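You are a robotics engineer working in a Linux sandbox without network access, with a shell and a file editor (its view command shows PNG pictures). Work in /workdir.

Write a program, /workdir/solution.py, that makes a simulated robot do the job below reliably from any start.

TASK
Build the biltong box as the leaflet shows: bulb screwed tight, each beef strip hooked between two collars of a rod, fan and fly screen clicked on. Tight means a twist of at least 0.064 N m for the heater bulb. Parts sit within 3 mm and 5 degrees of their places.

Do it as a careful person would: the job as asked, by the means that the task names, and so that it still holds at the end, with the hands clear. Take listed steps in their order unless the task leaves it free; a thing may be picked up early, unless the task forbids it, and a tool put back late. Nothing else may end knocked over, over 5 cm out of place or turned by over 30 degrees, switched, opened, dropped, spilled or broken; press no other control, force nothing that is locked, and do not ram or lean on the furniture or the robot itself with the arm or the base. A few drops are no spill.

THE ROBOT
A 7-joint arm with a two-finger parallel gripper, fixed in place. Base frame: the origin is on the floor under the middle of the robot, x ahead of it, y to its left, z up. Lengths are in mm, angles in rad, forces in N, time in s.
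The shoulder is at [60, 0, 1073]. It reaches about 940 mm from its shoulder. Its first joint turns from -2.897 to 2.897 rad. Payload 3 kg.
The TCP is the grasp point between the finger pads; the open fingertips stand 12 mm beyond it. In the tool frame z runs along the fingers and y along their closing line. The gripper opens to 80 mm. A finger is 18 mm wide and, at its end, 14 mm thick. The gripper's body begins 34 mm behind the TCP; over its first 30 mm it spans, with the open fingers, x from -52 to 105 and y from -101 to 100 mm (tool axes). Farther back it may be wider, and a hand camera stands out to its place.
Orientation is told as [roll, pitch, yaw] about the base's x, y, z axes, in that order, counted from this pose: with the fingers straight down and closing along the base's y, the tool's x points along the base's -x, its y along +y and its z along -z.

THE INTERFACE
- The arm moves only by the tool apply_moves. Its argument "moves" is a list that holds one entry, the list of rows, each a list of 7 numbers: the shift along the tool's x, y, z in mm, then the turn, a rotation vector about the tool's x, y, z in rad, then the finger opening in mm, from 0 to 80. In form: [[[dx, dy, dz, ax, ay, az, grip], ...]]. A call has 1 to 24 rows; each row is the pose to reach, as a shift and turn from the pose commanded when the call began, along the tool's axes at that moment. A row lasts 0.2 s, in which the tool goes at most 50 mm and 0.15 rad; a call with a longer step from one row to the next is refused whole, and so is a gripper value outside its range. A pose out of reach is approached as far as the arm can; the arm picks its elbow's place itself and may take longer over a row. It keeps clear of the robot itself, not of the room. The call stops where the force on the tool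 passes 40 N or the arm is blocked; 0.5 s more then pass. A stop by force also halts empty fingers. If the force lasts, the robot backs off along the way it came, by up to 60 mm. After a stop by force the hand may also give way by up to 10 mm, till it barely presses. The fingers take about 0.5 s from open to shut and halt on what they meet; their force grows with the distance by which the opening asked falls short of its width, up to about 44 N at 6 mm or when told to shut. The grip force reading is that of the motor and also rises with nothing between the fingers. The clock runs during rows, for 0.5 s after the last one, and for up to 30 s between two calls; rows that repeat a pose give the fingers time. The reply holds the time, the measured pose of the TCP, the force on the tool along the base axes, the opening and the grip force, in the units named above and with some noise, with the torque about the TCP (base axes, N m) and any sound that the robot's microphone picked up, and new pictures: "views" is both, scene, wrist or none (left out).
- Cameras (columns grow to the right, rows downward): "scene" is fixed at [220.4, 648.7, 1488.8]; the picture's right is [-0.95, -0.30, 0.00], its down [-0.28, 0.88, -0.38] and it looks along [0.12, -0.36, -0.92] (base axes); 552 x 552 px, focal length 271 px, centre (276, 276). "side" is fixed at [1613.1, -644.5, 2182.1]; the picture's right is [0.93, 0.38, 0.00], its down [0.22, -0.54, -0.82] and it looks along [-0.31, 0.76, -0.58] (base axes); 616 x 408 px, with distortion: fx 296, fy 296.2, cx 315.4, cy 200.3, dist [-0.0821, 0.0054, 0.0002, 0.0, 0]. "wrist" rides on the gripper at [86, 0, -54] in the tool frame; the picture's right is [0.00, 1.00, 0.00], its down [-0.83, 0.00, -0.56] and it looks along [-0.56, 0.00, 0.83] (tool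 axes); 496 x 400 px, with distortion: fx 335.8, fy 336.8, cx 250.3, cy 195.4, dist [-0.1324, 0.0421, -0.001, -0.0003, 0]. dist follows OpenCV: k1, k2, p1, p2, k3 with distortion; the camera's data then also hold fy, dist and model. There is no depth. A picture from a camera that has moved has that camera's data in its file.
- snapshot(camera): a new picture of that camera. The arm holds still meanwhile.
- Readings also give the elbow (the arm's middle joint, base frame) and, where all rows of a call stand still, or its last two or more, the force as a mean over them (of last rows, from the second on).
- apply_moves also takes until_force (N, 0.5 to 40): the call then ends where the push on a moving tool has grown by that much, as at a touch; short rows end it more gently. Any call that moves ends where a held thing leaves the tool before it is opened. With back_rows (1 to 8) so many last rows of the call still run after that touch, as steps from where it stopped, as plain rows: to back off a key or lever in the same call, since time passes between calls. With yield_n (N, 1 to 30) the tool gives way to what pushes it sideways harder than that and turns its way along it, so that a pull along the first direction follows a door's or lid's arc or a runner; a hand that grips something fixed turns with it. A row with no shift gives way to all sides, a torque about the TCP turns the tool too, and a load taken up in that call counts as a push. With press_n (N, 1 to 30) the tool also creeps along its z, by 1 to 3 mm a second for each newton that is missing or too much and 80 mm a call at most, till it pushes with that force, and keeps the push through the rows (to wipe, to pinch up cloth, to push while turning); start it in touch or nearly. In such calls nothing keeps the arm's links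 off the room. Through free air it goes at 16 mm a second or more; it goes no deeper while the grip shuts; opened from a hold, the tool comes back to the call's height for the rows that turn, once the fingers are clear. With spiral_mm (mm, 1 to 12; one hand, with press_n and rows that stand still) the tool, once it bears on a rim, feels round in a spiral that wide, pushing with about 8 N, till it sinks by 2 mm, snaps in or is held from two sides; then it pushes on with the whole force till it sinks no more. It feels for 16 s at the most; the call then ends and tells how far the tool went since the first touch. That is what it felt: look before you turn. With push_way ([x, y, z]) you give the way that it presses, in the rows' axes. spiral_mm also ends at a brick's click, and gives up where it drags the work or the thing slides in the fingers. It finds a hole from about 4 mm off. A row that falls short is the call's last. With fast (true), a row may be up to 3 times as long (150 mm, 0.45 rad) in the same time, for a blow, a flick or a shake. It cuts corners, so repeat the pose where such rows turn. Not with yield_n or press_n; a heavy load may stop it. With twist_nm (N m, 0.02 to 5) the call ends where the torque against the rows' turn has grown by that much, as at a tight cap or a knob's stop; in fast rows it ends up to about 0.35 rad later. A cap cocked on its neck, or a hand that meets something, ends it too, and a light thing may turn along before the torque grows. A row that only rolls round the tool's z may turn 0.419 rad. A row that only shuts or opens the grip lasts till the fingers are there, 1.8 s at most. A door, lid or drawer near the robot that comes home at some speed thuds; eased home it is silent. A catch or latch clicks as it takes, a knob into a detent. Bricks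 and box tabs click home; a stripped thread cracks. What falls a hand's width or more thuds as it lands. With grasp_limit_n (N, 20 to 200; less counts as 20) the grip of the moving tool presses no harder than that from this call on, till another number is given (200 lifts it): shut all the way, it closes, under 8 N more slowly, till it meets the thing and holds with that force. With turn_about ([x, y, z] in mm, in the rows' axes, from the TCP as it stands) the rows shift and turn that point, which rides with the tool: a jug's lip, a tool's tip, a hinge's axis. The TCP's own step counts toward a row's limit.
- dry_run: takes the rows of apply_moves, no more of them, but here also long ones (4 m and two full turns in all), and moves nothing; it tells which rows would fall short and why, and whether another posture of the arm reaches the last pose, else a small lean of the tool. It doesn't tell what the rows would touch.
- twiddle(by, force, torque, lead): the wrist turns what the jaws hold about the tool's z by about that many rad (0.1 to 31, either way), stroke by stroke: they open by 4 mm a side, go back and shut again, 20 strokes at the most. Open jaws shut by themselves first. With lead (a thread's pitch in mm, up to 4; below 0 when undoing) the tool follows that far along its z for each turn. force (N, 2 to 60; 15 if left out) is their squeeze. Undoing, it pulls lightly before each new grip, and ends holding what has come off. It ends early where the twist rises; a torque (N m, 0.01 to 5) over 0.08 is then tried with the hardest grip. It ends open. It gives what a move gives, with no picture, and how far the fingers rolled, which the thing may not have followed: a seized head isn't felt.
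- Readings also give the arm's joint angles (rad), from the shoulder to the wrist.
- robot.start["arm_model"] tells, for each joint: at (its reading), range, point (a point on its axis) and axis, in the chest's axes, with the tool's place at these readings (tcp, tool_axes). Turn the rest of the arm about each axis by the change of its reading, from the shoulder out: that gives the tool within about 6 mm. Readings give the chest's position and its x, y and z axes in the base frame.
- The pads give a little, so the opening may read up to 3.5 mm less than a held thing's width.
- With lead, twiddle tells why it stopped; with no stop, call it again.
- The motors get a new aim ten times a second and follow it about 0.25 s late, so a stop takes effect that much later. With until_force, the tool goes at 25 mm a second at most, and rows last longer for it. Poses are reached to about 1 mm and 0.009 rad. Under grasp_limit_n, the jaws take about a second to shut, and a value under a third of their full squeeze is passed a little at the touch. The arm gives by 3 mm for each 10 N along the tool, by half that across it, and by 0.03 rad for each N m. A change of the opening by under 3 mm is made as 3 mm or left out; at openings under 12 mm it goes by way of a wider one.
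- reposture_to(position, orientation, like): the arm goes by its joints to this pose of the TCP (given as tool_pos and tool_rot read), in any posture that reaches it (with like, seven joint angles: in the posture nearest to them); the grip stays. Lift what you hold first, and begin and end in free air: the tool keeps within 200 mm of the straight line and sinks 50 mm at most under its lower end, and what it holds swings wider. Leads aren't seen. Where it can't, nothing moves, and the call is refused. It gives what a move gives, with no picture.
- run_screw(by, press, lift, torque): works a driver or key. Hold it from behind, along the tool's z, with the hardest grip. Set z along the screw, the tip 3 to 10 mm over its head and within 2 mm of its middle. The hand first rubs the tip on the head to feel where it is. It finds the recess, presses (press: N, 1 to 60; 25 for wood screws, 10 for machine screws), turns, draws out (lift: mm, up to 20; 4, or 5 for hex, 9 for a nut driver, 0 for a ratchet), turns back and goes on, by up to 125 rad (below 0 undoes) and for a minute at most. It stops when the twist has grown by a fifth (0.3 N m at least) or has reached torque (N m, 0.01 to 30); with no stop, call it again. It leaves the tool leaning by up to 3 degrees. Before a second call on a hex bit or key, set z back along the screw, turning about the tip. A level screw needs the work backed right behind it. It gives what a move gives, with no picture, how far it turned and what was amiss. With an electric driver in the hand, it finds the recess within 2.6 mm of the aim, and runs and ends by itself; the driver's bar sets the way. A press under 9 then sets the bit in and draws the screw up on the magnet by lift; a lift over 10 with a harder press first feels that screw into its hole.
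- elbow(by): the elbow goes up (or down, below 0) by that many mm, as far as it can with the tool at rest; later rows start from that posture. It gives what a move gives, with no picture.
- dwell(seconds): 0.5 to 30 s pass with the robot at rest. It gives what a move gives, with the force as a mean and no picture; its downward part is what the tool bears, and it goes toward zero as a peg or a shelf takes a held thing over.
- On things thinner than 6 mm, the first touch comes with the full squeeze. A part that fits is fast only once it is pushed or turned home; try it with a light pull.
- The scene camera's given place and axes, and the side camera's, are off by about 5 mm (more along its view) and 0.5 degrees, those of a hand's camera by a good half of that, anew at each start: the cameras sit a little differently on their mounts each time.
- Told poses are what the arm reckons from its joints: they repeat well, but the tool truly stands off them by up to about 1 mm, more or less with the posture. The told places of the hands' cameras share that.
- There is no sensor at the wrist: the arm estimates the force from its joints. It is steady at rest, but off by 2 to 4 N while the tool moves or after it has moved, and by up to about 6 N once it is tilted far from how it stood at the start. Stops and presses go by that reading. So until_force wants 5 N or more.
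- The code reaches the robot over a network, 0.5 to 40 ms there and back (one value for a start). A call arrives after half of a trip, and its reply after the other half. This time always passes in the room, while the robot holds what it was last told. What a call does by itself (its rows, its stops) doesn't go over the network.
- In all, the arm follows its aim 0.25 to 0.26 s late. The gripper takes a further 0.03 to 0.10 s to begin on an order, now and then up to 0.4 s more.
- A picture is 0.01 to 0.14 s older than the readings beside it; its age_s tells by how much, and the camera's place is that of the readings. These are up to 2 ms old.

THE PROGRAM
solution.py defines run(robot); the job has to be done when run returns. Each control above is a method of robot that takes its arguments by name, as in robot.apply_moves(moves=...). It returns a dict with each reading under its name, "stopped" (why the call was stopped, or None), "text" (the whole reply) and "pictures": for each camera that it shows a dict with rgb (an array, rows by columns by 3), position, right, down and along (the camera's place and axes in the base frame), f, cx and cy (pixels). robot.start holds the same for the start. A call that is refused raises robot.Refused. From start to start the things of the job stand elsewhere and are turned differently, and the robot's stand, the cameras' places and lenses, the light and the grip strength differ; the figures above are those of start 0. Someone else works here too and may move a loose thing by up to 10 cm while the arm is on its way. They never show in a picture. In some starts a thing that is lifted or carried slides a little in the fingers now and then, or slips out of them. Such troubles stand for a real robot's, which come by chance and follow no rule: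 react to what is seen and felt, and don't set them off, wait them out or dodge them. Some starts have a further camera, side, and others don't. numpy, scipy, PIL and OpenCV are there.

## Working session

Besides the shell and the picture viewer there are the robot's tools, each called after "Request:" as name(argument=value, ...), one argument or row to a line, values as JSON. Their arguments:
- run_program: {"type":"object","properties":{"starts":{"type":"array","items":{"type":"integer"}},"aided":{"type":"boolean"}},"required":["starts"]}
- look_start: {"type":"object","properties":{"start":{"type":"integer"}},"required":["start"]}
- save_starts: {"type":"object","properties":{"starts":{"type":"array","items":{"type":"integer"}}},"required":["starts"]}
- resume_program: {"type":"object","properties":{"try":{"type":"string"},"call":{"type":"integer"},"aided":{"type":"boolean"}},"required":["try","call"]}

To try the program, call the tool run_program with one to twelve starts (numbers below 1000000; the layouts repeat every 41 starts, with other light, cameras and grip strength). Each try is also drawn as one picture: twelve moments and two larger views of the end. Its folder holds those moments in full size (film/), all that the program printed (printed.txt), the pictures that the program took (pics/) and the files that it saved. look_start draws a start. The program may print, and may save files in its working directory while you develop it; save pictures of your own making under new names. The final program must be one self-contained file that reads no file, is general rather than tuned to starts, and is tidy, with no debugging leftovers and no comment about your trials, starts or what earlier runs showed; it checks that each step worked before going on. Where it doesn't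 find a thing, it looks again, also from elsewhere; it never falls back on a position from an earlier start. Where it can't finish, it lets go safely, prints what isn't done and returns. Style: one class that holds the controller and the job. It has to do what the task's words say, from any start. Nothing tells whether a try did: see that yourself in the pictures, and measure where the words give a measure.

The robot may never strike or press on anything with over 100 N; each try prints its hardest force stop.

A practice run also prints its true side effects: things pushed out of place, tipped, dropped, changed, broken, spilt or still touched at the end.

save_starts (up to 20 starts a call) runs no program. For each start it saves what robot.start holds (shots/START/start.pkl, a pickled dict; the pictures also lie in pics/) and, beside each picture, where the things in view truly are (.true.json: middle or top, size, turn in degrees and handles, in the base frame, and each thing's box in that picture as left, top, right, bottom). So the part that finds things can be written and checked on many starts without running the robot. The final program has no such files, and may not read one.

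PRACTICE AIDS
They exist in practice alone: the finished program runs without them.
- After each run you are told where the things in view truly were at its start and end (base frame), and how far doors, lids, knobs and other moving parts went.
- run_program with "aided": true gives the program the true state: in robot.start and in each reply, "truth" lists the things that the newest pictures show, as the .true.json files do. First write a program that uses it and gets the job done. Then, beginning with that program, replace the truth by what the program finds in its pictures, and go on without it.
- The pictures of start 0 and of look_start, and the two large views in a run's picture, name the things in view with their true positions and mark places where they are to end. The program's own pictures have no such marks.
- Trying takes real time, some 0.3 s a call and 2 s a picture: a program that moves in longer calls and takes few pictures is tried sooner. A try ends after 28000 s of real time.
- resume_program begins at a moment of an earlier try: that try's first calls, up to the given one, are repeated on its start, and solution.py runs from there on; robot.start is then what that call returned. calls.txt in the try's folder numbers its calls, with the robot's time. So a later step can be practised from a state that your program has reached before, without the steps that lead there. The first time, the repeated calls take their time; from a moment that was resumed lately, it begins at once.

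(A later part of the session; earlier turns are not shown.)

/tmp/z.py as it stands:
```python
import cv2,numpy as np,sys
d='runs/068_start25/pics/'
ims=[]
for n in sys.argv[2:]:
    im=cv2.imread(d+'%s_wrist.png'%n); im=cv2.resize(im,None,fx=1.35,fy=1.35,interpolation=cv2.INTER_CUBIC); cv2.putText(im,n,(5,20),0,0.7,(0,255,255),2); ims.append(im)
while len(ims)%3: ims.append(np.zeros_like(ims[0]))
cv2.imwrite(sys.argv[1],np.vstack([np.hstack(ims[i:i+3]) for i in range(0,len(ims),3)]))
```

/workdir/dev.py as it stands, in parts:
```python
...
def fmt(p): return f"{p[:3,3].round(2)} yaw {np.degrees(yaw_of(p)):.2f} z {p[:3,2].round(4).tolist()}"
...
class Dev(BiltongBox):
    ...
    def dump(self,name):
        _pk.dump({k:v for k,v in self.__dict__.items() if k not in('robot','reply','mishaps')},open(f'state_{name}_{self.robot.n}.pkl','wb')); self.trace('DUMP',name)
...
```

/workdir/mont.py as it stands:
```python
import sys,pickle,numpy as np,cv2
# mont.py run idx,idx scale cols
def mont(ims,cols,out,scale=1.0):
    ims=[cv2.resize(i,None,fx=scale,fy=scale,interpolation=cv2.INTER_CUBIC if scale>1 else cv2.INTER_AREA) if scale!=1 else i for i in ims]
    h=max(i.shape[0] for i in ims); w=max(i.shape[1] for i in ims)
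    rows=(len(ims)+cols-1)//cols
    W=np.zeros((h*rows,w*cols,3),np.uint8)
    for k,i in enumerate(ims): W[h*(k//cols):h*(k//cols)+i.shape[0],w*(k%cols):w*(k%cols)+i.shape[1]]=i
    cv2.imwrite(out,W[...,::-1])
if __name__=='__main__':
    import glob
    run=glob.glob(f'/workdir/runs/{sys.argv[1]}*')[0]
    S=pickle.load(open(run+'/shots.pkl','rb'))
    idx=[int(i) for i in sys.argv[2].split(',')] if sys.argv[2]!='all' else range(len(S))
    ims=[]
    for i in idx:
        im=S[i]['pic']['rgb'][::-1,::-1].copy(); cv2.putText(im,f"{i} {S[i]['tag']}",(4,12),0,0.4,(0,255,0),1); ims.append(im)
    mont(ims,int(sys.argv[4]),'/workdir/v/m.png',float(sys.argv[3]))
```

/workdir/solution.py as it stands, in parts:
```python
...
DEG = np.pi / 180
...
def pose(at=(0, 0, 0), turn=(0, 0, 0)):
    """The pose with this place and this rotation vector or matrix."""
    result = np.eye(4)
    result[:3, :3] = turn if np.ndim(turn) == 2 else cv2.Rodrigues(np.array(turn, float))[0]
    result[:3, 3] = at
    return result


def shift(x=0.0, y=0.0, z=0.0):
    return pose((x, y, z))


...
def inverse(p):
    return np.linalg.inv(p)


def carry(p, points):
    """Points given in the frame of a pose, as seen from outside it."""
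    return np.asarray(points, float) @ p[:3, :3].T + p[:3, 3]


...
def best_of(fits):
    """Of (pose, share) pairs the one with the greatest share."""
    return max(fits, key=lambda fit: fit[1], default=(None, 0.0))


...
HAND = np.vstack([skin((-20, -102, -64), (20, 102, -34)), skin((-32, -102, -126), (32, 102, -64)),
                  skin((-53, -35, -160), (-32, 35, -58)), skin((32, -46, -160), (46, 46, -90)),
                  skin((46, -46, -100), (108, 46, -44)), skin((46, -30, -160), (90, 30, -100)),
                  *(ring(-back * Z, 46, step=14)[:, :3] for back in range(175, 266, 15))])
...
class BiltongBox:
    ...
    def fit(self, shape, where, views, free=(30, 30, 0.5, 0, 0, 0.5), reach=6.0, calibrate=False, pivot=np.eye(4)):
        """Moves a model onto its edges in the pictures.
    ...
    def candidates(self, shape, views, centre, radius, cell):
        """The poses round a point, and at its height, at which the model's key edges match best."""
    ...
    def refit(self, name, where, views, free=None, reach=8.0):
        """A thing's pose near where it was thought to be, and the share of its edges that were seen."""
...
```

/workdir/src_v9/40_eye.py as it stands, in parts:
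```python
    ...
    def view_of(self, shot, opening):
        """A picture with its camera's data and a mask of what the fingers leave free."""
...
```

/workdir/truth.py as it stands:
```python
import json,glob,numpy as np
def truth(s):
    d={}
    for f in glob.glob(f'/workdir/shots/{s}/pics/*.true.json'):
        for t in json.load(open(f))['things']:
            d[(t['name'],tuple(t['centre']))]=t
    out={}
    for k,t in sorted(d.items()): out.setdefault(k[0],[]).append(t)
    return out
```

```bash
cd /workdir; sed -n 1056,1072p solution.py; sed -n 1157,1176p solution.py; sed -n 1288,1386p solution.py; cat build.sh mk.sh mkd.sh; cat exp.py; cat src/90_tmp.py; ls; cat ed.py
```

```text
        return found, share

    def spot(self, name, views, centre, radius, heights=(0,), free=None, leeway=0.0):
        """All poses round a point at which the pictures show a thing of this kind, the best first."""
        fits = [self.refit(name, guess, views, free, 8 if free else 4) for height in heights
                for guess in self.candidates(self.shapes[name], views, np.r_[centre[:2], TABLE + height], radius,
                                             5 if name == "frame" and radius > 200 else 2.5)]
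        found = []
        for where, share in sorted(fits, key=lambda pair: -pair[1]):
            socket = name == "bulb" and apart(where, self.place["frame"]) < 10 and where[2, 3] < TABLE + 10
            sunken = where[2, 3] < TABLE - (25 if name == "frame" else 14)
            known = any(apart(where, other) <= 20 for other in found)
            if share >= ENOUGH[name] - leeway and not (socket or sunken or known):
                found.append(where)
        return found

    def find_frame(self):
    def search(self, name):
        """Looks for a thing round its last place, where it may also lie on something, then all over the table."""
        last, views = self.place.get(name), []
        flat = [0.0] + [6.7 - ROD_HEIGHT] * (name == "rod")
        for turns in [(-25, 30), (80, -75)] * (last is not None):
            middle, raised = carry(last, np.mean(self.bulk[name], axis=(0, 1))), last[2, 3] - TABLE
            for turn in turns:
                views += self.look(middle, 400, self.azimuth(middle) + turn * DEG, 70 * DEG)
            found = self.spot(name, views, middle, 170, flat + [raised] * bool(raised > 5))
            if not found and name in WATCHED:
                found = self.spot(name, views, middle, 170, (0, 12, 26, 50, 78), (30, 30, 12, 0.15, 0.15, 0.3))
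            if found:
                return self.note(name, found)
        for turn, leeway in ((0, 0.04), (14, 0.09), (-14, 0.14)):
            found = self.spot(name, self.overview(turn), self.place["frame"][:3, 3], 520, flat, leeway=leeway)
            if found:
                return self.note(name, found)
        raise RuntimeError(f"the {name} was not found")

    def meat_in(self, view, hanging):
        return found

    def confirm(self, name):
        """Takes a picture to check a thing's place. False if it had to be corrected by much."""
        where = self.place[name]
        seen, share = self.refit(name, where, [self.picture()])
        if share < ENOUGH[name]:
            self.search(name)
            return False
        self.place[name] = seen
        return apart(seen, where) < 6

    def locate(self, name, heading, back=60.0, height=330.0):
        """Looks down on a thing with the hand upright, and gives its pose."""
        for attempt in range(4):
            above = carry(self.place[name], (height + 25 * attempt) * Z)
            self.travel(self.raised(hand(above, heading) @ shift(x=back)))
            if self.confirm(name):
                return self.place[name]
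        raise RuntimeError(f"the {name} could not be located")

    def locate_frame(self):
        self.grip = 80.0
        return self.locate("frame", self.azimuth(self.place["frame"][:3, 3]))

    def locate_lid(self):
        return self.locate("lid", self.azimuth(self.place["lid"][:3, 3]), 0.0, 260.0)

    # ------------------------------------------------------------------ taking and letting go

    def hover(self, tool, height):
        return self.within_reach(shift(z=height) @ tool)

    def heading(self, tool):
        return self.azimuth(tool[:3, 3]) + self.twist(tool)[0]

    def holding_at(self, where):
        """The tool pose that puts the load at a pose."""
        return where @ inverse(self.held)

    def height_over(self, where):
        return (inverse(where) @ self.tool @ self.held)[2, 3]

    def tips_over_table(self, tool, opening):
        return carry(tool, skin((-9, -opening / 2 - 14, 0), (9, opening / 2 + 14, 12), 500))[:, 2].min() - TABLE

    def grasp(self, name, where, grasp, wider=0.0):
        """Comes down on a thing and shuts the fingers. False, with the fingers open, if they missed it."""
        opening, least, most = np.add(JAWS[name], (wider, 0, 0))
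        target = where @ grasp
        self.jaws(opening)
        low = shift(z=max(0.0, 1.5 - self.tips_over_table(target, opening))) @ target
        if not self.feel(low):
            if np.linalg.norm((self.tool - low)[:3, 3]) > 4.5:
                return False
            self.go(shift(z=max(0.0, self.tool[2, 3] - low[2, 3]) + 1) @ low)
        thin = name == "hook" and abs(grasp[0, 1]) > 0.7
        for _ in range(1 + thin):
            width = self.jaws(THIN_TAB * thin, grasp_limit_n=SQUEEZES.get(name, 200))
        if not least - 4 < width < most + 1.5:
            self.jaws(opening)
            return False
        miss = inverse(target) @ self.tool
        self.load, self.held = name, inverse(grasp @ pose(miss[:3, 3] * [1, 0, 1], rotvec(miss) * Y))
        if self.shapes[name]["period"] == 0:
            self.held = self.held @ spin(Z, yaw_of(inverse(self.held) @ pose(turn=FINGERS_DOWN)))
        self.origin = self.aim @ self.held
        self.place.pop(name, None)
        return True

    def take(self, name, grasps):
        """Takes hold of a thing on the table."""
        for attempt in range(6):
            if name not in self.place or self.best_grasp(name, self.place[name], grasps, JAWS[name][0])[1] is None:
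                self.search(name)
            grasp = self.choose(name, self.place[name], grasps, JAWS[name][0])
            self.grip = 80.0
            self.travel(self.hover(self.place[name] @ grasp, 130 + 10 * attempt))
            if self.confirm(name):
                if self.grasp(name, self.place[name], grasp):
                    return
                grasps = [(cost + 6 * (other is grasp), other) for cost, other in grasps]
                self.go(self.hover(self.aim, 130), step=25)
        raise RuntimeError(f"the {name} could not be picked up")

    def lift(self):
        self.go(self.hover(self.aim, 40), step=12)

    def bring(self, seats, opening, **view):
        """Carries the load over the frame, looks at both, and gives the seat that suits."""
        grasp = inverse(self.held)
        seat = self.best_seat(self.load, seats, grasp, opening)[1]
        if seat is not None:
            frame = self.locate("frame", self.heading(self.place["frame"] @ seat @ grasp), **view)
            if not self.disturbed("frame") or self.best_seat(self.load, [seat], grasp, opening)[0] < REGRASP:
                self.goal = frame @ seat
                return self.goal
        raise RuntimeError(f"there is no room to put the {self.load} in")

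#!/bin/bash
# build.sh [experiment.py]
cd /workdir
if [ -z "$1" ]; then cat src/*.py > solution.py; else cat src/*.py dev.py "$1" > solution.py; fi
cat src/*.py > lib.py
python3 -m py_compile solution.py
#!/bin/bash
# mk.sh RUNDIR TAG UNTIL [python line]
cd /workdir
cat full.py > exp_r.py
cat >> exp_r.py <<F
def run(robot):
    b=resume(robot,'$1/state_$2_*')
    $4
    play(b,after='$2',until='$3')
F
./build.sh exp_r.py; ls runs/$1 | grep "state_$2_"
#!/bin/bash
# mkd.sh RUNDIR TAG UNTIL N : resume with a forced hook drop after N rows in the next step
cd /workdir
sed '/^def run/,$d' exp_d.py > exp_r.py
cat >> exp_r.py <<F
def run(robot):
    b=resume(robot,'$1/state_$2_*'); N=[$4]
    play(b,after='$2',until='$3',drop=lambda n:[('hook',N.pop(0))] if N and n.startswith('strip') else [])
F
./build.sh exp_r.py; ls runs/$1 | grep "state_$2_"
TAGS='survey bulb tight plate reach panel0 panel1 panel2 rod0 rod1 rod2 strip0 strip1 strip2 strip3 strip4 strip5 panel3 lid fan fanclick screen screenclick'.split()
def play(b,after=None,until=None):
    S=list(zip(TAGS,b.steps()))
    if after: S=S[TAGS.index(after)+1:]
    try:
        for n,st in S:
            b.tag=n
            if not b.persist(*st): print('GAVE UP',n); b.trace('GAVE UP'); break
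            b.dump(n)
            if n==until: break
        else: print('DONE')
        b.clear_hand()
    finally: b.save()
def run(robot): play(Dev(robot))

    def note_reply(self): pass
    def trace(self,*a): pass
    def st(self,*a): pass
L
S
SS
__pycache__
ba.py
base.py
build.sh
cal_005.npy
cal_006.npy
cases.pkl
dev.py
dv.py
e1.py
e2.py
e3.py
e4.py
e5.py
ed.py
exp.py
exp_d.py
exp_r.py
final.py
final_v1.py
fix006.npy
full.py
lay.py
lib.py
lint.py
log.txt
mk.sh
mkd.sh
mkfinal.py
mont.py
off.py
pics
plan.py
runs
shots
solution.py
src
src_v1
src_v2
src_v3
src_v4
src_v5
src_v6
src_v7
src_v8
src_v9
start0
t1.py
t10.py
t11.py
t12.py
t13.py
t14.py
t15.py
t16.py
t17.py
t18.py
t19.py
t2.py
t20.py
t21.py
t22.py
t23.py
t24.py
t25.py
t26.py
t27.py
t28.py
t29.py
t3.py
t30.py
t31.py
t32.py
t33.py
t34.py
t35.py
t36.py
t37.py
t38.py
t39.py
t4.py
t40.py
t41.py
t42.py
t43.py
t44.py
t45.py
t46.py
t47.py
t48.py
t49.py
t5.py
t50.py
t51.py
t6.py
t7.py
t8.py
t9.py
tl.py
truth.py
v
def sub(f,a,b,n=1):
    f='/workdir/src/'+f; s=open(f).read(); assert s.count(a)>=1,(f,a); open(f,'w').write(s.replace(a,b) if n==0 else s.replace(a,b,n))
def cut(f,a,b,new):
    f='/workdir/src/'+f; s=open(f).read(); i=s.index(a); j=len(s) if b is None else s.index(b,i); open(f,'w').write(s[:i]+new+s[j:])
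```

```bash
cd /workdir; cat dev.py full.py exp_d.py; cat src/70_job.py | sed -n '/def lay_rod/,$p'; cat mkfinal.py; sed -n '/def viewpoint/,/def fit/p' solution.py; cat off.py | head -60; cat runs/068_start25/pics/404_wrist.json
```

```text
import pickle as _pk, time as _time, os as _os
_LOG=open('log.txt','w')
def log(*a):
    print(*[fmt(x) if getattr(x,"shape",0)==(4,4) else (round(float(x),2) if isinstance(x,(float,np.floating)) else x) for x in a],file=_LOG,flush=True)
np.set_printoptions(precision=2,suppress=True,linewidth=170)
def fmt(p): return f"{p[:3,3].round(2)} yaw {np.degrees(yaw_of(p)):.2f} z {p[:3,2].round(4).tolist()}"
class _Rob:
    def __init__(s,r): s.r=r; s.start=r.start; s.Refused=r.Refused; s.n=0; s.drops=[]
    def __getattr__(s,k):
        f=getattr(s.r,k)
        def g(**a):
            s.n+=1
            if k=='apply_moves' and s.drops and s.b.load==s.drops[0][0] and np.abs(np.array(a['moves'][0])[:,:6]).max()>1e-3:
                rows=a['moves'][0]; left=s.drops[0][1]
                if left<len(rows):
                    rows=[list(r) for r in rows[:left+2]]
                    for r in rows[left:]: r[6]=JAWS[s.b.load][0]
                    s.drops.pop(0); s.last=dict(f(**dict(a,moves=[rows])),stopped='DROPPED: the held thing left the tool'); return s.last
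                s.drops[0]=(s.drops[0][0],left-len(rows))
            s.last=f(**a); return s.last
        return g
class Dev(BiltongBox):
    shots=[]; tag=''
    def __init__(self,robot): super().__init__(_Rob(robot)); self.robot.b=self
    def trace(self,*a): log(f'[{self.robot.n} p{len(self.shots)-1}]',*a)
    def view_of(self,shot,opening):
        v=super().view_of(shot,opening); self.shots.append(dict(tag=self.tag,pic=shot,opening=opening,fix=self.camera_fix.copy(),place=dict(self.place),load=self.load,held=self.held,fits=[])); v['idx']=len(self.shots)-1; return v
    def fit(self,shape,where,views,*a,**k):
        r=super().fit(shape,where,views,*a,**k)
        for v in views:
            if 'idx' in v and len(self.shots[v['idx']]['fits'])<14: self.shots[v['idx']]['fits'].append((shape,r[0],np.packbits(v['free'])))
        return r
    def picture(self):
        v=super().picture()
        if self.load:
            key=dict(end='end panel',white='white back',clear='clear front',hook='beef',strip='beef',post='x',plate='drip',lid='box lid',bulb='heater bulb',rod='hanging rod',fan='round fan',screen='fly screen')[self.load]
            mid=dict(end=112,white=112,clear=112,hook=88,strip=88,plate=9.5,lid=14,bulb=26,rod=17.6,fan=14.7,screen=6.5)[self.load]
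            exp=carry(self.tool@self.held,mid*Z); T=[np.array(t['centre'])-exp for t in self.robot.last.get('truth',[]) if key in t['name']]
            if T: self.trace('TRUE',self.load,min(T,key=np.linalg.norm)@self.tool[:3,:3])
        return v
    def note_reply(self):
        if 'sound' in self.reply['text'] or 'heard' in self.reply['text'] or (self.reply['stopped'] and 'changed by' not in self.reply['stopped']): self.trace('NOTE',self.reply['stopped'],self.said())
        if 'limit' in (self.reply['stopped'] or '') or 'leant' in self.reply['text']: self.trace('HIT',self.tool,self.reply['joint angles'],self.reply['elbow'],self.force)
    def save(self): _pk.dump(self.shots,open('shots.pkl','wb'))
    def st(self,*a):
        r=self.reply; m=inverse(self.aim)@self.tool
        self.trace(*a,'z',self.tool[2,3]-740,'F',np.array(r['contact_force']),'T',np.array(r['ft_torque']),'op',r['opening'],r['finger_force'],'q3',r['joint angles'][2],(r['stopped'] or '')[:34],self.said())
    def said(self):
        keep=[l for l in self.reply['text'].split('\n') if not l.startswith(('joints allow','stopped in','mean force','time_s','tool_','contact_f','ft_tor','opening','finger_f','joint ang','elbow','chest'))]
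        return ' | '.join(keep)[:400]
    def dump(self,name):
        _pk.dump({k:v for k,v in self.__dict__.items() if k not in('robot','reply','mishaps')},open(f'state_{name}_{self.robot.n}.pkl','wb')); self.trace('DUMP',name)
    def load(self,path):
        self.__dict__.update(_pk.load(open(path,'rb')))
def resume(robot,pat):
    import glob
    b=Dev.__new__(Dev); b.robot=_Rob(robot); b.robot.b=b; b.reply=robot.start; path=sorted(glob.glob('/workdir/runs/'+pat))[-1]; b.load(path)
    b.robot.n=int(path.split('_')[-1][:-4])
    b.shapes={'rack':b.shapes['rack'],**{k:(dict(v,solids=b.shapes[k]['solids']) if k in('frame','lid') else v) for k,v in SHAPES.items()}}; b.bulk={**BULK,**{k:b.bulk[k] for k in ('frame','rack','lid')}}
    b.__dict__.setdefault('homes',{k:[v] for k,v in b.__dict__.get('home',{}).items()}); b.__dict__.setdefault('left',{k:b.place[k] for k in ['frame',*b.homes]}); b.homes.setdefault('frame',[b.place['frame']]); b.__dict__.setdefault('handles',[('post',np.eye(4))])
    b.mishaps=(RuntimeError,ValueError,robot.Refused); b.__dict__.setdefault('barred',[]); b.__dict__.setdefault('fallen',None); b.__dict__.setdefault('pegs',[shift(x=37*k-92.5) for k in range(6)])
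    if 'tool_pos' not in b.reply: b.reply=b.robot.dwell(seconds=0.5)
    return b
_go=Dev.go
def _g(self,*t,**k):
    try: _go(self,*t,**k)
    except RuntimeError: self.trace('SHORT',t[-1],'AT',self.tool,self.reply['joint angles']); raise
Dev.go=_g
TAGS='survey bulb tight plate reach panel0 panel1 panel2 rod0 rod1 rod2 strip0 strip1 strip2 strip3 strip4 strip5 panel3 lid fan fanclick screen screenclick'.split()
def play(b,after=None,until=None):
    S=list(zip(TAGS,b.steps()))
    if after: S=S[TAGS.index(after)+1:]
    try:
        for n,st in S:
            b.tag=n
            if not b.persist(*st): print('GAVE UP',n); b.trace('GAVE UP'); break
            b.dump(n)
            if n==until: break
        else: print('DONE')
        b.clear_hand()
    finally: b.save()
TAGS='survey bulb tight plate reach panel0 panel1 panel2 rod0 rod1 rod2 strip0 strip1 strip2 strip3 strip4 strip5 panel3 lid fan fanclick screen screenclick'.split()
def play(b,after=None,until=None,drop=lambda n:[]):
    S=list(zip(TAGS,b.steps()))
    if after: S=S[TAGS.index(after)+1:]
    try:
        for n,st in S:
            b.tag=n; b.robot.drops=drop(n)
            if b.robot.drops: b.trace('NOTE','drop',b.robot.drops)
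            if not b.persist(*st): print('GAVE UP',n); b.trace('GAVE UP'); break
            b.dump(n)
            if n==until: break
        else: print('DONE')
        b.robot.drops=[]
        b.clear_hand()
    finally: b.save()
def run(robot):
    rng=np.random.default_rng(int(robot.start['pictures']['wrist']['rgb'].sum())%100000)
    play(Dev(robot),drop=lambda n:[('hook',int(rng.integers(13,30)))] if n.startswith('strip') else [])
    def lay_rod(self, seat):
        """Lays a rod in the notches of the end panels."""
        seats = either_way(seat)
        if "rod" not in self.place and self.spare_rods:
            self.place["rod"] = self.place["cradle"] @ self.spare_rods.pop(0)
        self.take("rod", GRASPS["rod"])
        handle = inverse(self.place["cradle"]) @ self.aim
        goal = self.plan_shove("cradle", lambda cradle: self.strain(cradle @ handle, 12, ("cradle",)) + sum(
            self.best_grasp("rod", cradle @ rod, GRASPS["rod"], 20)[0] for rod in self.spare_rods))[1]
        if goal is not None:
            self.drag("cradle", goal)
            self.origin = self.aim @ self.held
        self.lift()
        rolled = [self.held @ spin(X, roll * DEG, ROD_HEIGHT * Z) for roll in range(-36, 37, 3)]
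        held = self.cheapest([(abs(held[1, 2]) / DEG * 0.5, held) for held in rolled],
                             lambda held: self.best_seat("rod", seats, inverse(held), 16)[0])[1]
        if held is None:
            notch = max((self.place["cradle"] @ shift(y=y) for y in (36, -36)), key=partial(apart, self.place["frame"]))
            self.origin = pose(notch[:3, 3], self.origin[:3, :3])
            raise RuntimeError("the rod has to be taken anew where there is more room")
        self.origin, self.held = self.holding_at(self.origin) @ held, held
        seat = self.bring(seats, 16)
        self.come_over(seat @ shift(z=42))
        self.stir(seat @ shift(z=37.5), 99, 1.7, 1.0, 6.0)
        self.lower_into(seat, 7, 99)
        self.release(16)
        return self.sits("rod")

    def hang_strip(self, index):
        """Takes a strip off the stand and hooks it between two collars of a rod."""
        seats, free = [STRIP_SEATS[index]], (6, 3, 0.5, 0.05, 0.02, 0.05)
        others = [carry(peg, box) for peg in self.pegs[index + 1:] for box in BULK["hook"]]
        self.bulk["stand"] = BULK["stand"][:-1] + others
        self.grip = 80.0
        for again in (False, True):
            if again:
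                self.search("stand")
            where = self.place["stand"] @ self.pegs[index]
            views = self.look(carry(where, 130 * Z), 200, yaw_of(where) - 60 * DEG, 50 * DEG)
            where, share = best_of(self.refit("hook", way, views, free) for way in either_way(where))
            if share >= ENOUGH["hook"]:
                break
        else:
            return self.rehang_strip(index)
        self.place.pop("hook", None)
        grasps = self.seated("hook", seats, 20)
        grasp = self.choose("hook", where, grasps, 24)
        self.travel(self.within_reach(where @ grasp @ shift(z=-60)))
        where = self.refit("hook", where, views + [self.picture()], free)[0]
        self.go(self.within_reach(where @ grasp @ shift(z=-60)))
        if not self.grasp("hook", where, grasp):
            raise RuntimeError("the strip could not be picked up")
        self.unhook(self.origin)
        seat = self.bring(seats, 20)
        self.come_over(seat @ shift(y=15, z=ENTRIES["hook"]))
        self.hook_on(seat, 3.5)
        self.release(20)
        return self.sits("hook")

    def put_on_lid(self):
        """Sets the lid down over the posts."""
        self.locate_frame()
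        seats = either_way(shift(z=216))
        self.take("lid", self.seated("lid", seats, 66))
        self.lift()
        seat = self.goal = self.place["frame"] @ self.best_seat("lid", seats, inverse(self.held), 66)[1]
        self.come_over(seat @ shift(z=14))
        self.lower_into(seat, 3.5, 100)
        self.release(72)
        if not self.sits("lid"):
            return False
        self.place["lid"], self.ceiling = seat, 300.0
        return True

    def over_vent(self, height):
        """Looks at the lid and gives the pose at this height over its middle."""
        heading = self.azimuth(self.place["lid"][:3, 3])
        return pose(carry(self.locate("lid", heading, 25.0, 150.0), height * Z), Z * heading)

    def set_on_vent(self, name):
        """Sets the fan on the lid's ring, or the fly screen on the fan."""
        self.take(name, GRASPS[name])
        self.lift()
        self.snaps = 0
        seat = self.goal = self.over_vent(VENT_HEIGHTS[name])
        self.come_over(seat @ shift(z=16))
        self.stir(seat @ shift(z=9), 200, 1.7, 1.0, 2.5)
        self.lower_into(seat, 5, 200)
        self.release(72)
        return self.sits(name)

    def click_home(self, name):
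        """Presses on the rim of the fan or the screen with both fingertips till it snaps in and bears a firm push."""
        self.grip = 80.0
        top = self.over_vent(VENT_HEIGHTS[name] + self.bulk[name][0][1][2])
        self.grip = JAWS[name][1] - 16
        self.travel(top @ hand(24 * Z))
        self.feel(top @ hand(6 * Z), 6, 2)
        self.st("touch", (inverse(top) @ self.tool)[2, 3] - 12)
        while self.force[2] < (28 if self.snaps else 35) and self.aim[2, 3] > top[2, 3] - 14:
            if not self.move(*[shift(z=-1.0) @ self.aim] * 3):
                break
        self.st("pushed", (inverse(top) @ self.tool)[2, 3] - 12)
        self.go(top @ hand(40 * Z), step=10)
        return self.snaps > 0

    # ------------------------------------------------------------------ the job

    def steps(self):
        """Each step's name, its work, the thing that it moves and the boxes that it fills in the frame or the lid."""
        def panel(index, label):
            kind, _, side = PANELS[index]
            return label, partial(self.slide_in_panel, index), kind, [("frame", carry(side, BULK[kind][0]))]

        def rod(index, seat):
            ends = [("frame", carry(way, ((101, -7, 11), (112, 7, 24)))) for way in either_way(seat)]
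            return f"rod {index + 1}", partial(self.lay_rod, seat), "rod", ends

        return [("finding the parts", self.survey, None, []),
                ("the bulb", self.set_bulb, "bulb", []), ("tightening the bulb", self.tighten_bulb, None, []),
                ("the drip plate", self.lay_plate, "plate", [("frame", ((-83, -53, 24), (83, 53, 77)))]),
                ("bringing the frame within reach", self.set_frame_right, None, []),
                panel(0, "end panel 1"), panel(1, "end panel 2"), panel(2, "the back panel"),
                *(rod(k, seat) for k, seat in enumerate(ROD_SEATS)),
                *((f"strip {k + 1}", partial(self.hang_strip, k), "hook", []) for k in range(len(STRIP_SEATS))),
                panel(3, "the front panel"), ("the lid", self.put_on_lid, "lid", []),
                ("the fan", partial(self.set_on_vent, "fan"), "fan", [("lid", ((-21, -21, 28), (21, 21, 50)))]),
                ("clicking the fan home", partial(self.click_home, "fan"), None, []),
                ("the fly screen", partial(self.set_on_vent, "screen"), "screen", []),
                ("clicking the fly screen home", partial(self.click_home, "screen"), None, [])]

    def recover(self, name=None):
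        """Frees the hand and rises. True if the named thing is then seen in its place after all."""
        with contextlib.suppress(*self.mishaps):
            self.clear_hand()
            return name is not None and self.sits(name)
        return False

    def persist(self, label, work, name, rooms):
        """Tries a step till its check shows that it worked. False if it never does."""
        self.barred = []
        for _ in range(5):
            self.goal = None
            try:
                if self.disturbed("frame"):
                    self.set_frame_right()
                done = work() is not False
            except self.mishaps as mishap:
                print(f"{label}: {mishap}")
                self.trace("TROUBLE", label, mishap)
                done = self.recover(name)
            if done:
                for whole, corners in rooms:
                    self.built_in(whole, *np.sort(corners, axis=0))
                return True
        return False

    def build(self):
        """Does the steps in their order and says which are left if one of them cannot be done."""
        steps = self.steps()
        while steps and self.persist(*steps[0]):
            steps.pop(0)
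        self.recover()
        print("Not done: " + ", ".join(step[0] for step in steps) if steps else "The biltong box is built.")
# builds final.py from src without the logging calls
import ast,glob,re
src=''.join(open(f).read() for f in sorted(glob.glob('/workdir/src/*.py')) if '90_tmp' not in f)
lines=src.split('\n'); tree=ast.parse(src); kill=set()
def islog(n): return isinstance(n,ast.Expr) and isinstance(n.value,ast.Call) and isinstance(n.value.func,ast.Attribute) and n.value.func.attr in('trace','st','note_reply')
for node in ast.walk(tree):
    for field in('body','orelse','finalbody'):
        body=getattr(node,field,None)
        if isinstance(body,list) and body:
            if all(islog(n) for n in body):
                assert isinstance(node,ast.If) and not node.orelse and 'self.' not in ast.unparse(node.test),ast.unparse(node)
                kill|=set(range(node.lineno,node.end_lineno+1))
            for n in body:
                if islog(n): kill|=set(range(n.lineno,n.end_lineno+1))
out='\n'.join(l for k,l in enumerate(lines,1) if k not in kill).rstrip()+'\n\n\ndef run(robot):\n    BiltongBox(robot).build()\n'
out=re.sub(r'\n{4,}','\n\n\n',out); out=re.sub(r'\n{3,}(    \S)',r'\n\n\1',out); out=re.sub(r'([^\n])\n\n(class |def )',r'\1\n\n\n\2',out)
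open('/workdir/final.py','w').write(out); compile(out,'final','exec')
print(len(out.split('\n')),'lines'); [print('LONG',k,l.strip()[:70]) for k,l in enumerate(out.split('\n'),1) if len(l)>120]
    def viewpoint(self, target, distance, heading, slope):
        """A reachable tool pose from which the camera looks at a point, down by about that slope."""
        level = np.array([np.cos(heading), np.sin(heading), 0.0])
        at = target - distance * (np.cos(slope) * level - np.sin(slope) * Z)
        radial = unit((target - self.shoulder) * [1, 1, 0])
        sense = -1.0 if np.linalg.norm(target[:2] - self.shoulder[:2]) > 480 else 1.0
        past = spin(X, -20 * DEG * (self.load == "plate"))
        for _ in range(40):
            along = unit(target - at)
            down = unit(np.cross(along, np.cross(Z, level)))
            tool = pose(at, np.c_[np.cross(down, along), down, along]) @ past @ inverse(pose(CAMERA_AT, CAMERA_AXES.T))
            if self.raised(tool)[2, 3] > tool[2, 3]:
                at = at + 10 * Z
            elif self.reaches(tool):
                return tool
            else:
                at = at + 12 * sense * radial
        return None

    def look(self, target, distance, heading, slope=60 * DEG):
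        """A list with one picture of a point, or an empty one if no such view can be reached."""
        tool = self.viewpoint(np.array(target, float), distance, heading, slope)
        if tool is None:
            return []
        self.travel(tool)
        return [self.picture()]

    # ------------------------------------------------------------------ matching models to pictures

    def visible_edges(self, shape, where, view):
        """The model's samples that a picture shows: places and outward steps in its frame, and signs."""
        edges = shape["edges"]
        eye = carry(inverse(where), self.eye(view)[:3, 3])
        points, out, faces, radius, signs = edges[:, :3], edges[:, 3:6], edges[:, 6:9], edges[:, 9:10], edges[:, 10]
        sight = unit(eye - points)
        aside = unit(np.cross(out, sight))
        along = np.where(radius != 0, out, np.cross(faces, out))
        out = np.where(radius != 0, aside * np.sign(radius), out)
        points = points + aside * radius
        seen = (radius[:, 0] != 0) | (np.sum(faces * sight, axis=1) > 0.08)
        seen &= (edges[:, 11] == 0) | (np.sum(out * sight, axis=1) < 0.02)
        seen &= np.abs(np.sum(along * sight, axis=1)) < 0.97
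        with np.errstate(divide="ignore", invalid="ignore"):
            for low, high in shape["solids"]:
                near, far = (low + 0.3 - points) / sight, (high - 0.3 - points) / sight
                enter, leave = np.minimum(near, far).max(axis=1), np.maximum(near, far).min(axis=1)
                seen &= ~((enter < leave) & (leave > 0))
        pixels = self.project(view, carry(where, points))
        size = np.array(view["free"].shape[::-1])
        seen &= np.all((pixels > 4) & (pixels < size - 5), axis=1)
        seen &= self.sample(view["free"], pixels, cv2.INTER_NEAREST) > 0
        return points[seen], out[seen], along[seen], signs[seen]

    def match_edges(self, shape, where, view, reach):
        """For each visible sample the nearest clear edge in the picture, within reach pixels."""
        points, out, along, signs = self.visible_edges(shape, where, view)
        if len(points) == 0:
            return None
        pixels, ahead, beyond = (self.project(view, carry(where, points + d)) for d in (0, 0.1 * along, 0.1 * out))
        tangent = unit(ahead - pixels)
        normal = tangent[:, ::-1] * [1, -1]
        normal *= np.sign(np.sum(normal * (beyond - pixels), axis=1, keepdims=True))
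        offsets = np.arange(-np.ceil(reach) - 1.5, np.ceil(reach) + 1.6, 0.5)
        line = pixels[:, None] + offsets[:, None] * normal[:, None]
        profile = sum(self.sample(view["rgb"], line + s * tangent[:, None], cv2.INTER_CUBIC) for s in (-1, 0, 1)) / 3
        level = (profile[:, :-3] + profile[:, 3:]).mean(axis=2) / 2
        drop = (profile[:, :-3] + profile[:, 1:-2] - profile[:, 2:-1] - profile[:, 3:]) / 2
        offsets = offsets[:-3] + 0.75
        strength = np.where(signs[:, None] == 0, np.sqrt(np.mean(drop ** 2, axis=2)),
                            signs[:, None] * (drop @ shape["colour"]))
        before, peak, after = strength[:, :-2], strength[:, 1:-1], strength[:, 2:]
        contrast = peak / (level[:, 1:-1] + 40)
        worth = np.where((peak >= before) & (peak > after) & (contrast > 0.045), np.sqrt(np.abs(contrast)), 0)
        worth = worth * np.exp(-0.5 * (offsets[1:-1] / reach) ** 2)
        rows, best = np.arange(len(points)), worth.argmax(axis=1)
        before, peak, after = before[rows, best], peak[rows, best], after[rows, best]
        offset = offsets[1:-1][best] + 0.25 * (before - after) / np.minimum(before - 2 * peak + after, -1e-6)
        weight = np.where(worth[rows, best] > 0, np.minimum(contrast[rows, best] / 0.2, 1.0), 0.0)
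        offset = np.where(weight > 0, offset, 0.0)
        scale = view["focal"][0] / np.linalg.norm(carry(where, points) - view["told"][:3, 3], axis=1)
        return dict(view=view, points=points, normal=normal, weight=weight, slack=np.maximum(0.9, 0.7 * scale),
                    goal=np.sum(pixels * normal, axis=1) + offset)

    def fit(self, shape, where, views, free=(30, 30, 0.5, 0, 0, 0.5), reach=6.0, calibrate=False, pivot=np.eye(4)):
from lib import *
import pickle,glob
from mont import mont
from truth import truth
from scipy.optimize import minimize
np.set_printoptions(precision=2,suppress=True,linewidth=170)
def fmt(p): return f"{p[:3,3].round(2)} yaw {np.degrees(yaw_of(p)):.2f} z {p[:3,2].round(4).tolist()}"
class R: Refused=KeyboardInterrupt
def ctl(start):
    r=R(); r.start=pickle.load(open(f'/workdir/shots/{start%41 if start%41<20 else 0}/start.pkl','rb')); return BiltongBox(r)
def openrun(pat):
    d=sorted(glob.glob(f'/workdir/runs/{pat}*'))[0]; st=int(d.split('start')[-1]); b=ctl(st)
    S=pickle.load(open(d+'/shots.pkl','rb')); V=[b.view_of(s['pic'],s.get('opening',80)) for s in S]
    for v,s in zip(V,S): v['tag']=s['tag']; v['shot']=s
    if 'fix' in S[-1]: b.camera_fix=S[-1]['fix']
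    return b,V,st
def tp(t): return pose([*t['centre'][:2],740],Z*t['yaw']*DEG)
def draw(b,v,items,scale=2,crop=False):
    im=cv2.resize(v['rgb'].astype(np.uint8),None,fx=scale,fy=scale,interpolation=cv2.INTER_CUBIC); al=[]
    for shape,where in items:
        pts=b.visible_edges(shape,where,v)[0]
        if not len(pts): continue
        m=b.match_edges(shape,where,v,1.5); px=b.project(v,carry(where,pts)); ok=(m['weight']>0)&(np.abs(np.sum(px*m['normal'],1)-m['goal'])<0.9); al.append(px)
        for p,o in zip(px,ok): cv2.circle(im,tuple(np.round(((p+.5)*scale-.5)*16).astype(int)),14,(0,255,0) if o else (255,0,255),-1,cv2.LINE_AA,4)
    if crop and al:
        c=(np.vstack(al).max(0)+np.vstack(al).min(0))/2*scale; x=int(np.clip(c[0]-crop/2,0,im.shape[1]-crop)); y=int(np.clip(c[1]-crop/2,0,im.shape[0]-crop)); im=im[y:y+crop,x:x+crop]
    return im[::-1,::-1].copy()
def dims(b,build,x0,where,views,free=(30,30,0,0,0,.5),span=3.0,rounds=3):
    x=np.array(x0,float)
    def score(x,w,sig):
        sh=build(*x); t=n=0
        for v in views:
            m=b.match_edges(sh,w,v,2.5)
            if m:
                r=np.sum(b.project(v,carry(w,m['points']))*m['normal'],1)-m['goal']; t+=np.sum(m['weight']*np.exp(-.5*(r/sig)**2)); n+=len(r)
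        return t/max(n,1)
    for k in range(rounds):
        where,q=b.fit(build(*x),where,views,free,4)
        for i in range(len(x)):
            g=np.linspace(-1,1,13)*span/2.5**k; sc=[score(x+d*np.eye(len(x))[i],where,1.0) for d in g]; x[i]+=g[np.argmax(sc)]
    where,q=b.fit(build(*x),where,views,free,3)
    return x,where,q
def state(pat):
    p=sorted(glob.glob('/workdir/runs/'+pat))[-1]; st=int(p.split('start')[-1].split('/')[0]); b=ctl(st); b.__dict__.update(pickle.load(open(p,'rb'))); return b
{"position": [510.7, 338.6, 1098.9], "right": [-0.7126, 0.6995, 0.054], "down": [0.6017, 0.5697, 0.5598], "along": [0.3607, 0.4314, -0.8269], "f": 335.8, "cx": 250.3, "cy": 195.4, "fy": 336.8, "dist": [-0.1324, 0.0421, -0.001, -0.0003, 0], "model": "radial", "age_s": 0.026}
```

```bash
cd /workdir; python3 /tmp/z.py /tmp/b25.png 357 365 383; cat > t52.py <<'E'
from off import *
import json
def load(b,d,n,op=80):
    j=json.load(open(f'{d}/pics/{n}_wrist.json')); j['rgb']=cv2.imread(f'{d}/pics/{n}_wrist.png')[...,::-1].copy(); return b.view_of(j,op)
if __name__=='__main__':
    for n in '353 357 365 369 379 383 391 394 404 409 426 430'.split():
        j=json.load(open(f'runs/068_start25/pics/{n}_wrist.json')); print(n,j['position'],j['along'])
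E
python3 t52.py
```

```text
353 [471.6, 377.5, 1093.6] [0.2688, 0.5225, -0.8092]
357 [330.1, 320.1, 947.2] [0.3962, -0.3972, -0.8279]
365 [438.8, 325.6, 1125.0] [0.3969, 0.3995, -0.8263]
369 [485.5, 363.6, 1058.3] [0.3344, 0.4625, -0.8212]
379 [489.0, 360.5, 1095.4] [0.3338, 0.4597, -0.8229]
383 [343.3, 332.3, 944.7] [0.5783, -0.2151, -0.7869]
391 [438.5, 325.5, 1125.2] [0.3956, 0.3989, -0.8272]
394 [509.5, 339.4, 1059.2] [0.3616, 0.4327, -0.8258]
404 [510.7, 338.6, 1098.9] [0.3607, 0.4314, -0.8269]
409 [614.4, 162.5, 1063.9] [0.5257, -0.1717, -0.8332]
426 [644.5, 533.1, 1163.2] [-0.3941, -0.3977, -0.8286]
430 [617.1, 534.9, 1163.2] [-0.3974, -0.3976, -0.8271]
```

View /tmp/b25.png

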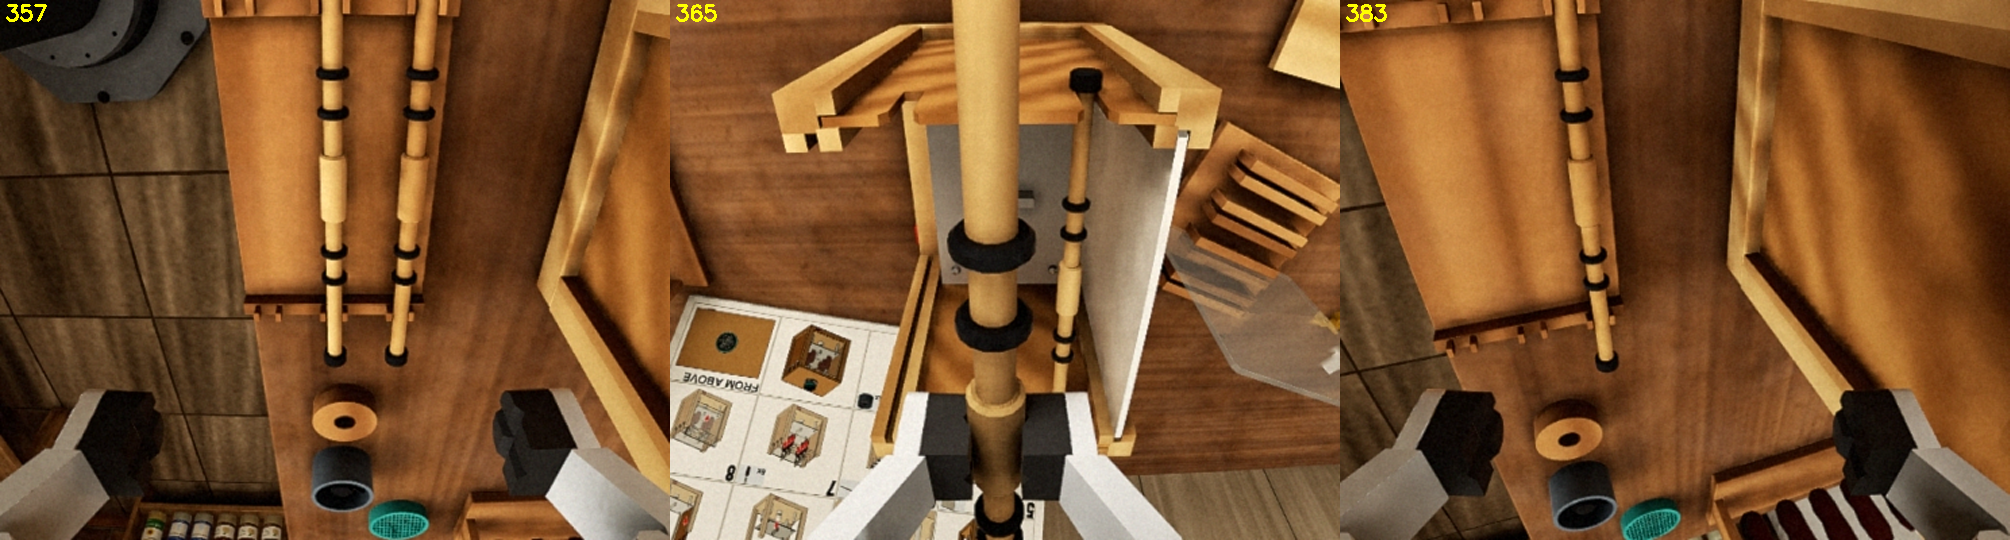

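```bash
cd /workdir; ./build.sh; cp final_v1.py solution.py; cat > t53.py <<'E'
from t52 import *
b=ctl(0); d='runs/068_start25'
V={n:load(b,d,n,80) for n in '176 179 365 379 383 391 394 404 426 430 440 477 501 504 551 709'.split()}
best=None
for yaw in (45,):
    g=pose([560,445,740],Z*45*DEG)
    c=b.candidates(b.shapes['frame'],[V['365'],V['426']],g[:3,3],80,2.5)
    w,s=best_of(b.refit('frame',x,[V['365'],V['426']]) for x in c); print(fmt(w),s)
w,s=b.fit(b.shapes['frame'],w,[V['365'],V['426'],V['379'],V['404'],V['430'],V['477']],(3,3,0.5,0,0,0.02),4,calibrate=True); print(fmt(w),s,b.camera_fix)
F=w; pickle.dump((F,b.camera_fix),open('/tmp/f25.pkl','wb'))
T=V['383']['tool']; print('tool in frame',fmt(inverse(F)@T))
for dz in range(-130,120,10):
    P=carry(inverse(F)@shift(z=dz)@T,HAND)
    caps=np.array([(s*107,y,191.7) for s in(1,-1) for y in (36,0,-36)])
    dist=[]
    for c in caps:
        ax=np.abs(P[:,0]-c[0])-4; r=np.hypot(P[:,1]-c[1],P[:,2]-c[2])-6.7
        dist.append((np.hypot(np.maximum(ax,0),np.maximum(r,0))+np.minimum(np.maximum(ax,r),0)).min())
    print(dz,np.round(dist,1))
P=carry(inverse(F)@T,HAND); k=np.argsort(np.abs(P[:,0]))[:6]; print(P[k],HAND[k])
E
python3 t53.py
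```

```text
[544.47 426.25 740.  ] yaw 45.33 z [0.0, 0.0, 1.0] 0.29927007299270075
[544.28 426.87 739.97] yaw 45.24 z [0.0, 0.0, 1.0] 0.29168340699075934 [0.08 0.69 0.42 0.54 0.49 0.94]
tool in frame [-192.2   -10.38  153.31] yaw 89.84 z [0.3095, -0.0, -0.9509]
-130 [229.1 228.8 228.9  28.   25.6  25.9]
-120 [226.3 225.7 225.8  25.   23.1  23.4]
-110 [223.8 222.6 222.7  21.9  19.6  19.8]
-100 [220.9 219.5 219.6  19.2  16.2  16.5]
-90 [218.  216.6 216.7  17.   13.3  13.7]
-80 [215.5 214.1 214.2  14.2  11.3  11.7]
-70 [213.5 212.1 212.2  11.5   7.8   7.9]
-60 [211.9 210.6 210.7   9.9   4.    4.3]
-50 [210.7 209.5 209.6   9.4   0.9   1.4]
-40 [210.  208.9 209.   14.2  -0.3   0.6]
-30 [209.7 208.7 208.8  20.3  -0.7   0.3]
-20 [209.7 208.7 208.8  20.5   0.1   1. ]
-10 [210.1 208.9 209.   23.5   9.3   9.7]
0 [210.9 209.6 209.7  28.5  16.8  17.1]
10 [212.1 210.7 210.8  35.2  26.   26.2]
20 [213.7 212.3 212.4  43.1  35.6  35.8]
30 [215.8 214.4 214.5  51.7  45.4  45.5]
40 [218.3 216.9 217.   59.9  54.6  54.7]
50 [221.2 219.8 219.9  68.6  63.9  64. ]
60 [224.5 223.1 223.2  77.6  73.4  73.5]
70 [228.2 226.9 226.9  86.8  83.1  83.1]
80 [232.3 231.  231.   95.9  92.5  92.6]
90 [236.8 235.4 235.5 105.  101.9 102. ]
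100 [241.5 240.2 240.3 114.3 111.4 111.5]
110 [246.6 245.3 245.4 123.6 121.  121. ]
[[-105.67    9.32  217.23]
 [-105.71   -4.01  217.22]
 [-105.75  -17.34  217.2 ]
 [-105.79  -30.67  217.19]
 [-108.77    9.32  226.74]
 [-108.81   -4.01  226.72]] [[ 20.   102.   -34.  ]
 [  6.67 102.   -34.  ]
 [ -6.67 102.   -34.  ]
 [-20.   102.   -34.  ]
 [ 20.   102.   -44.  ]
 [  6.67 102.   -44.  ]]
```

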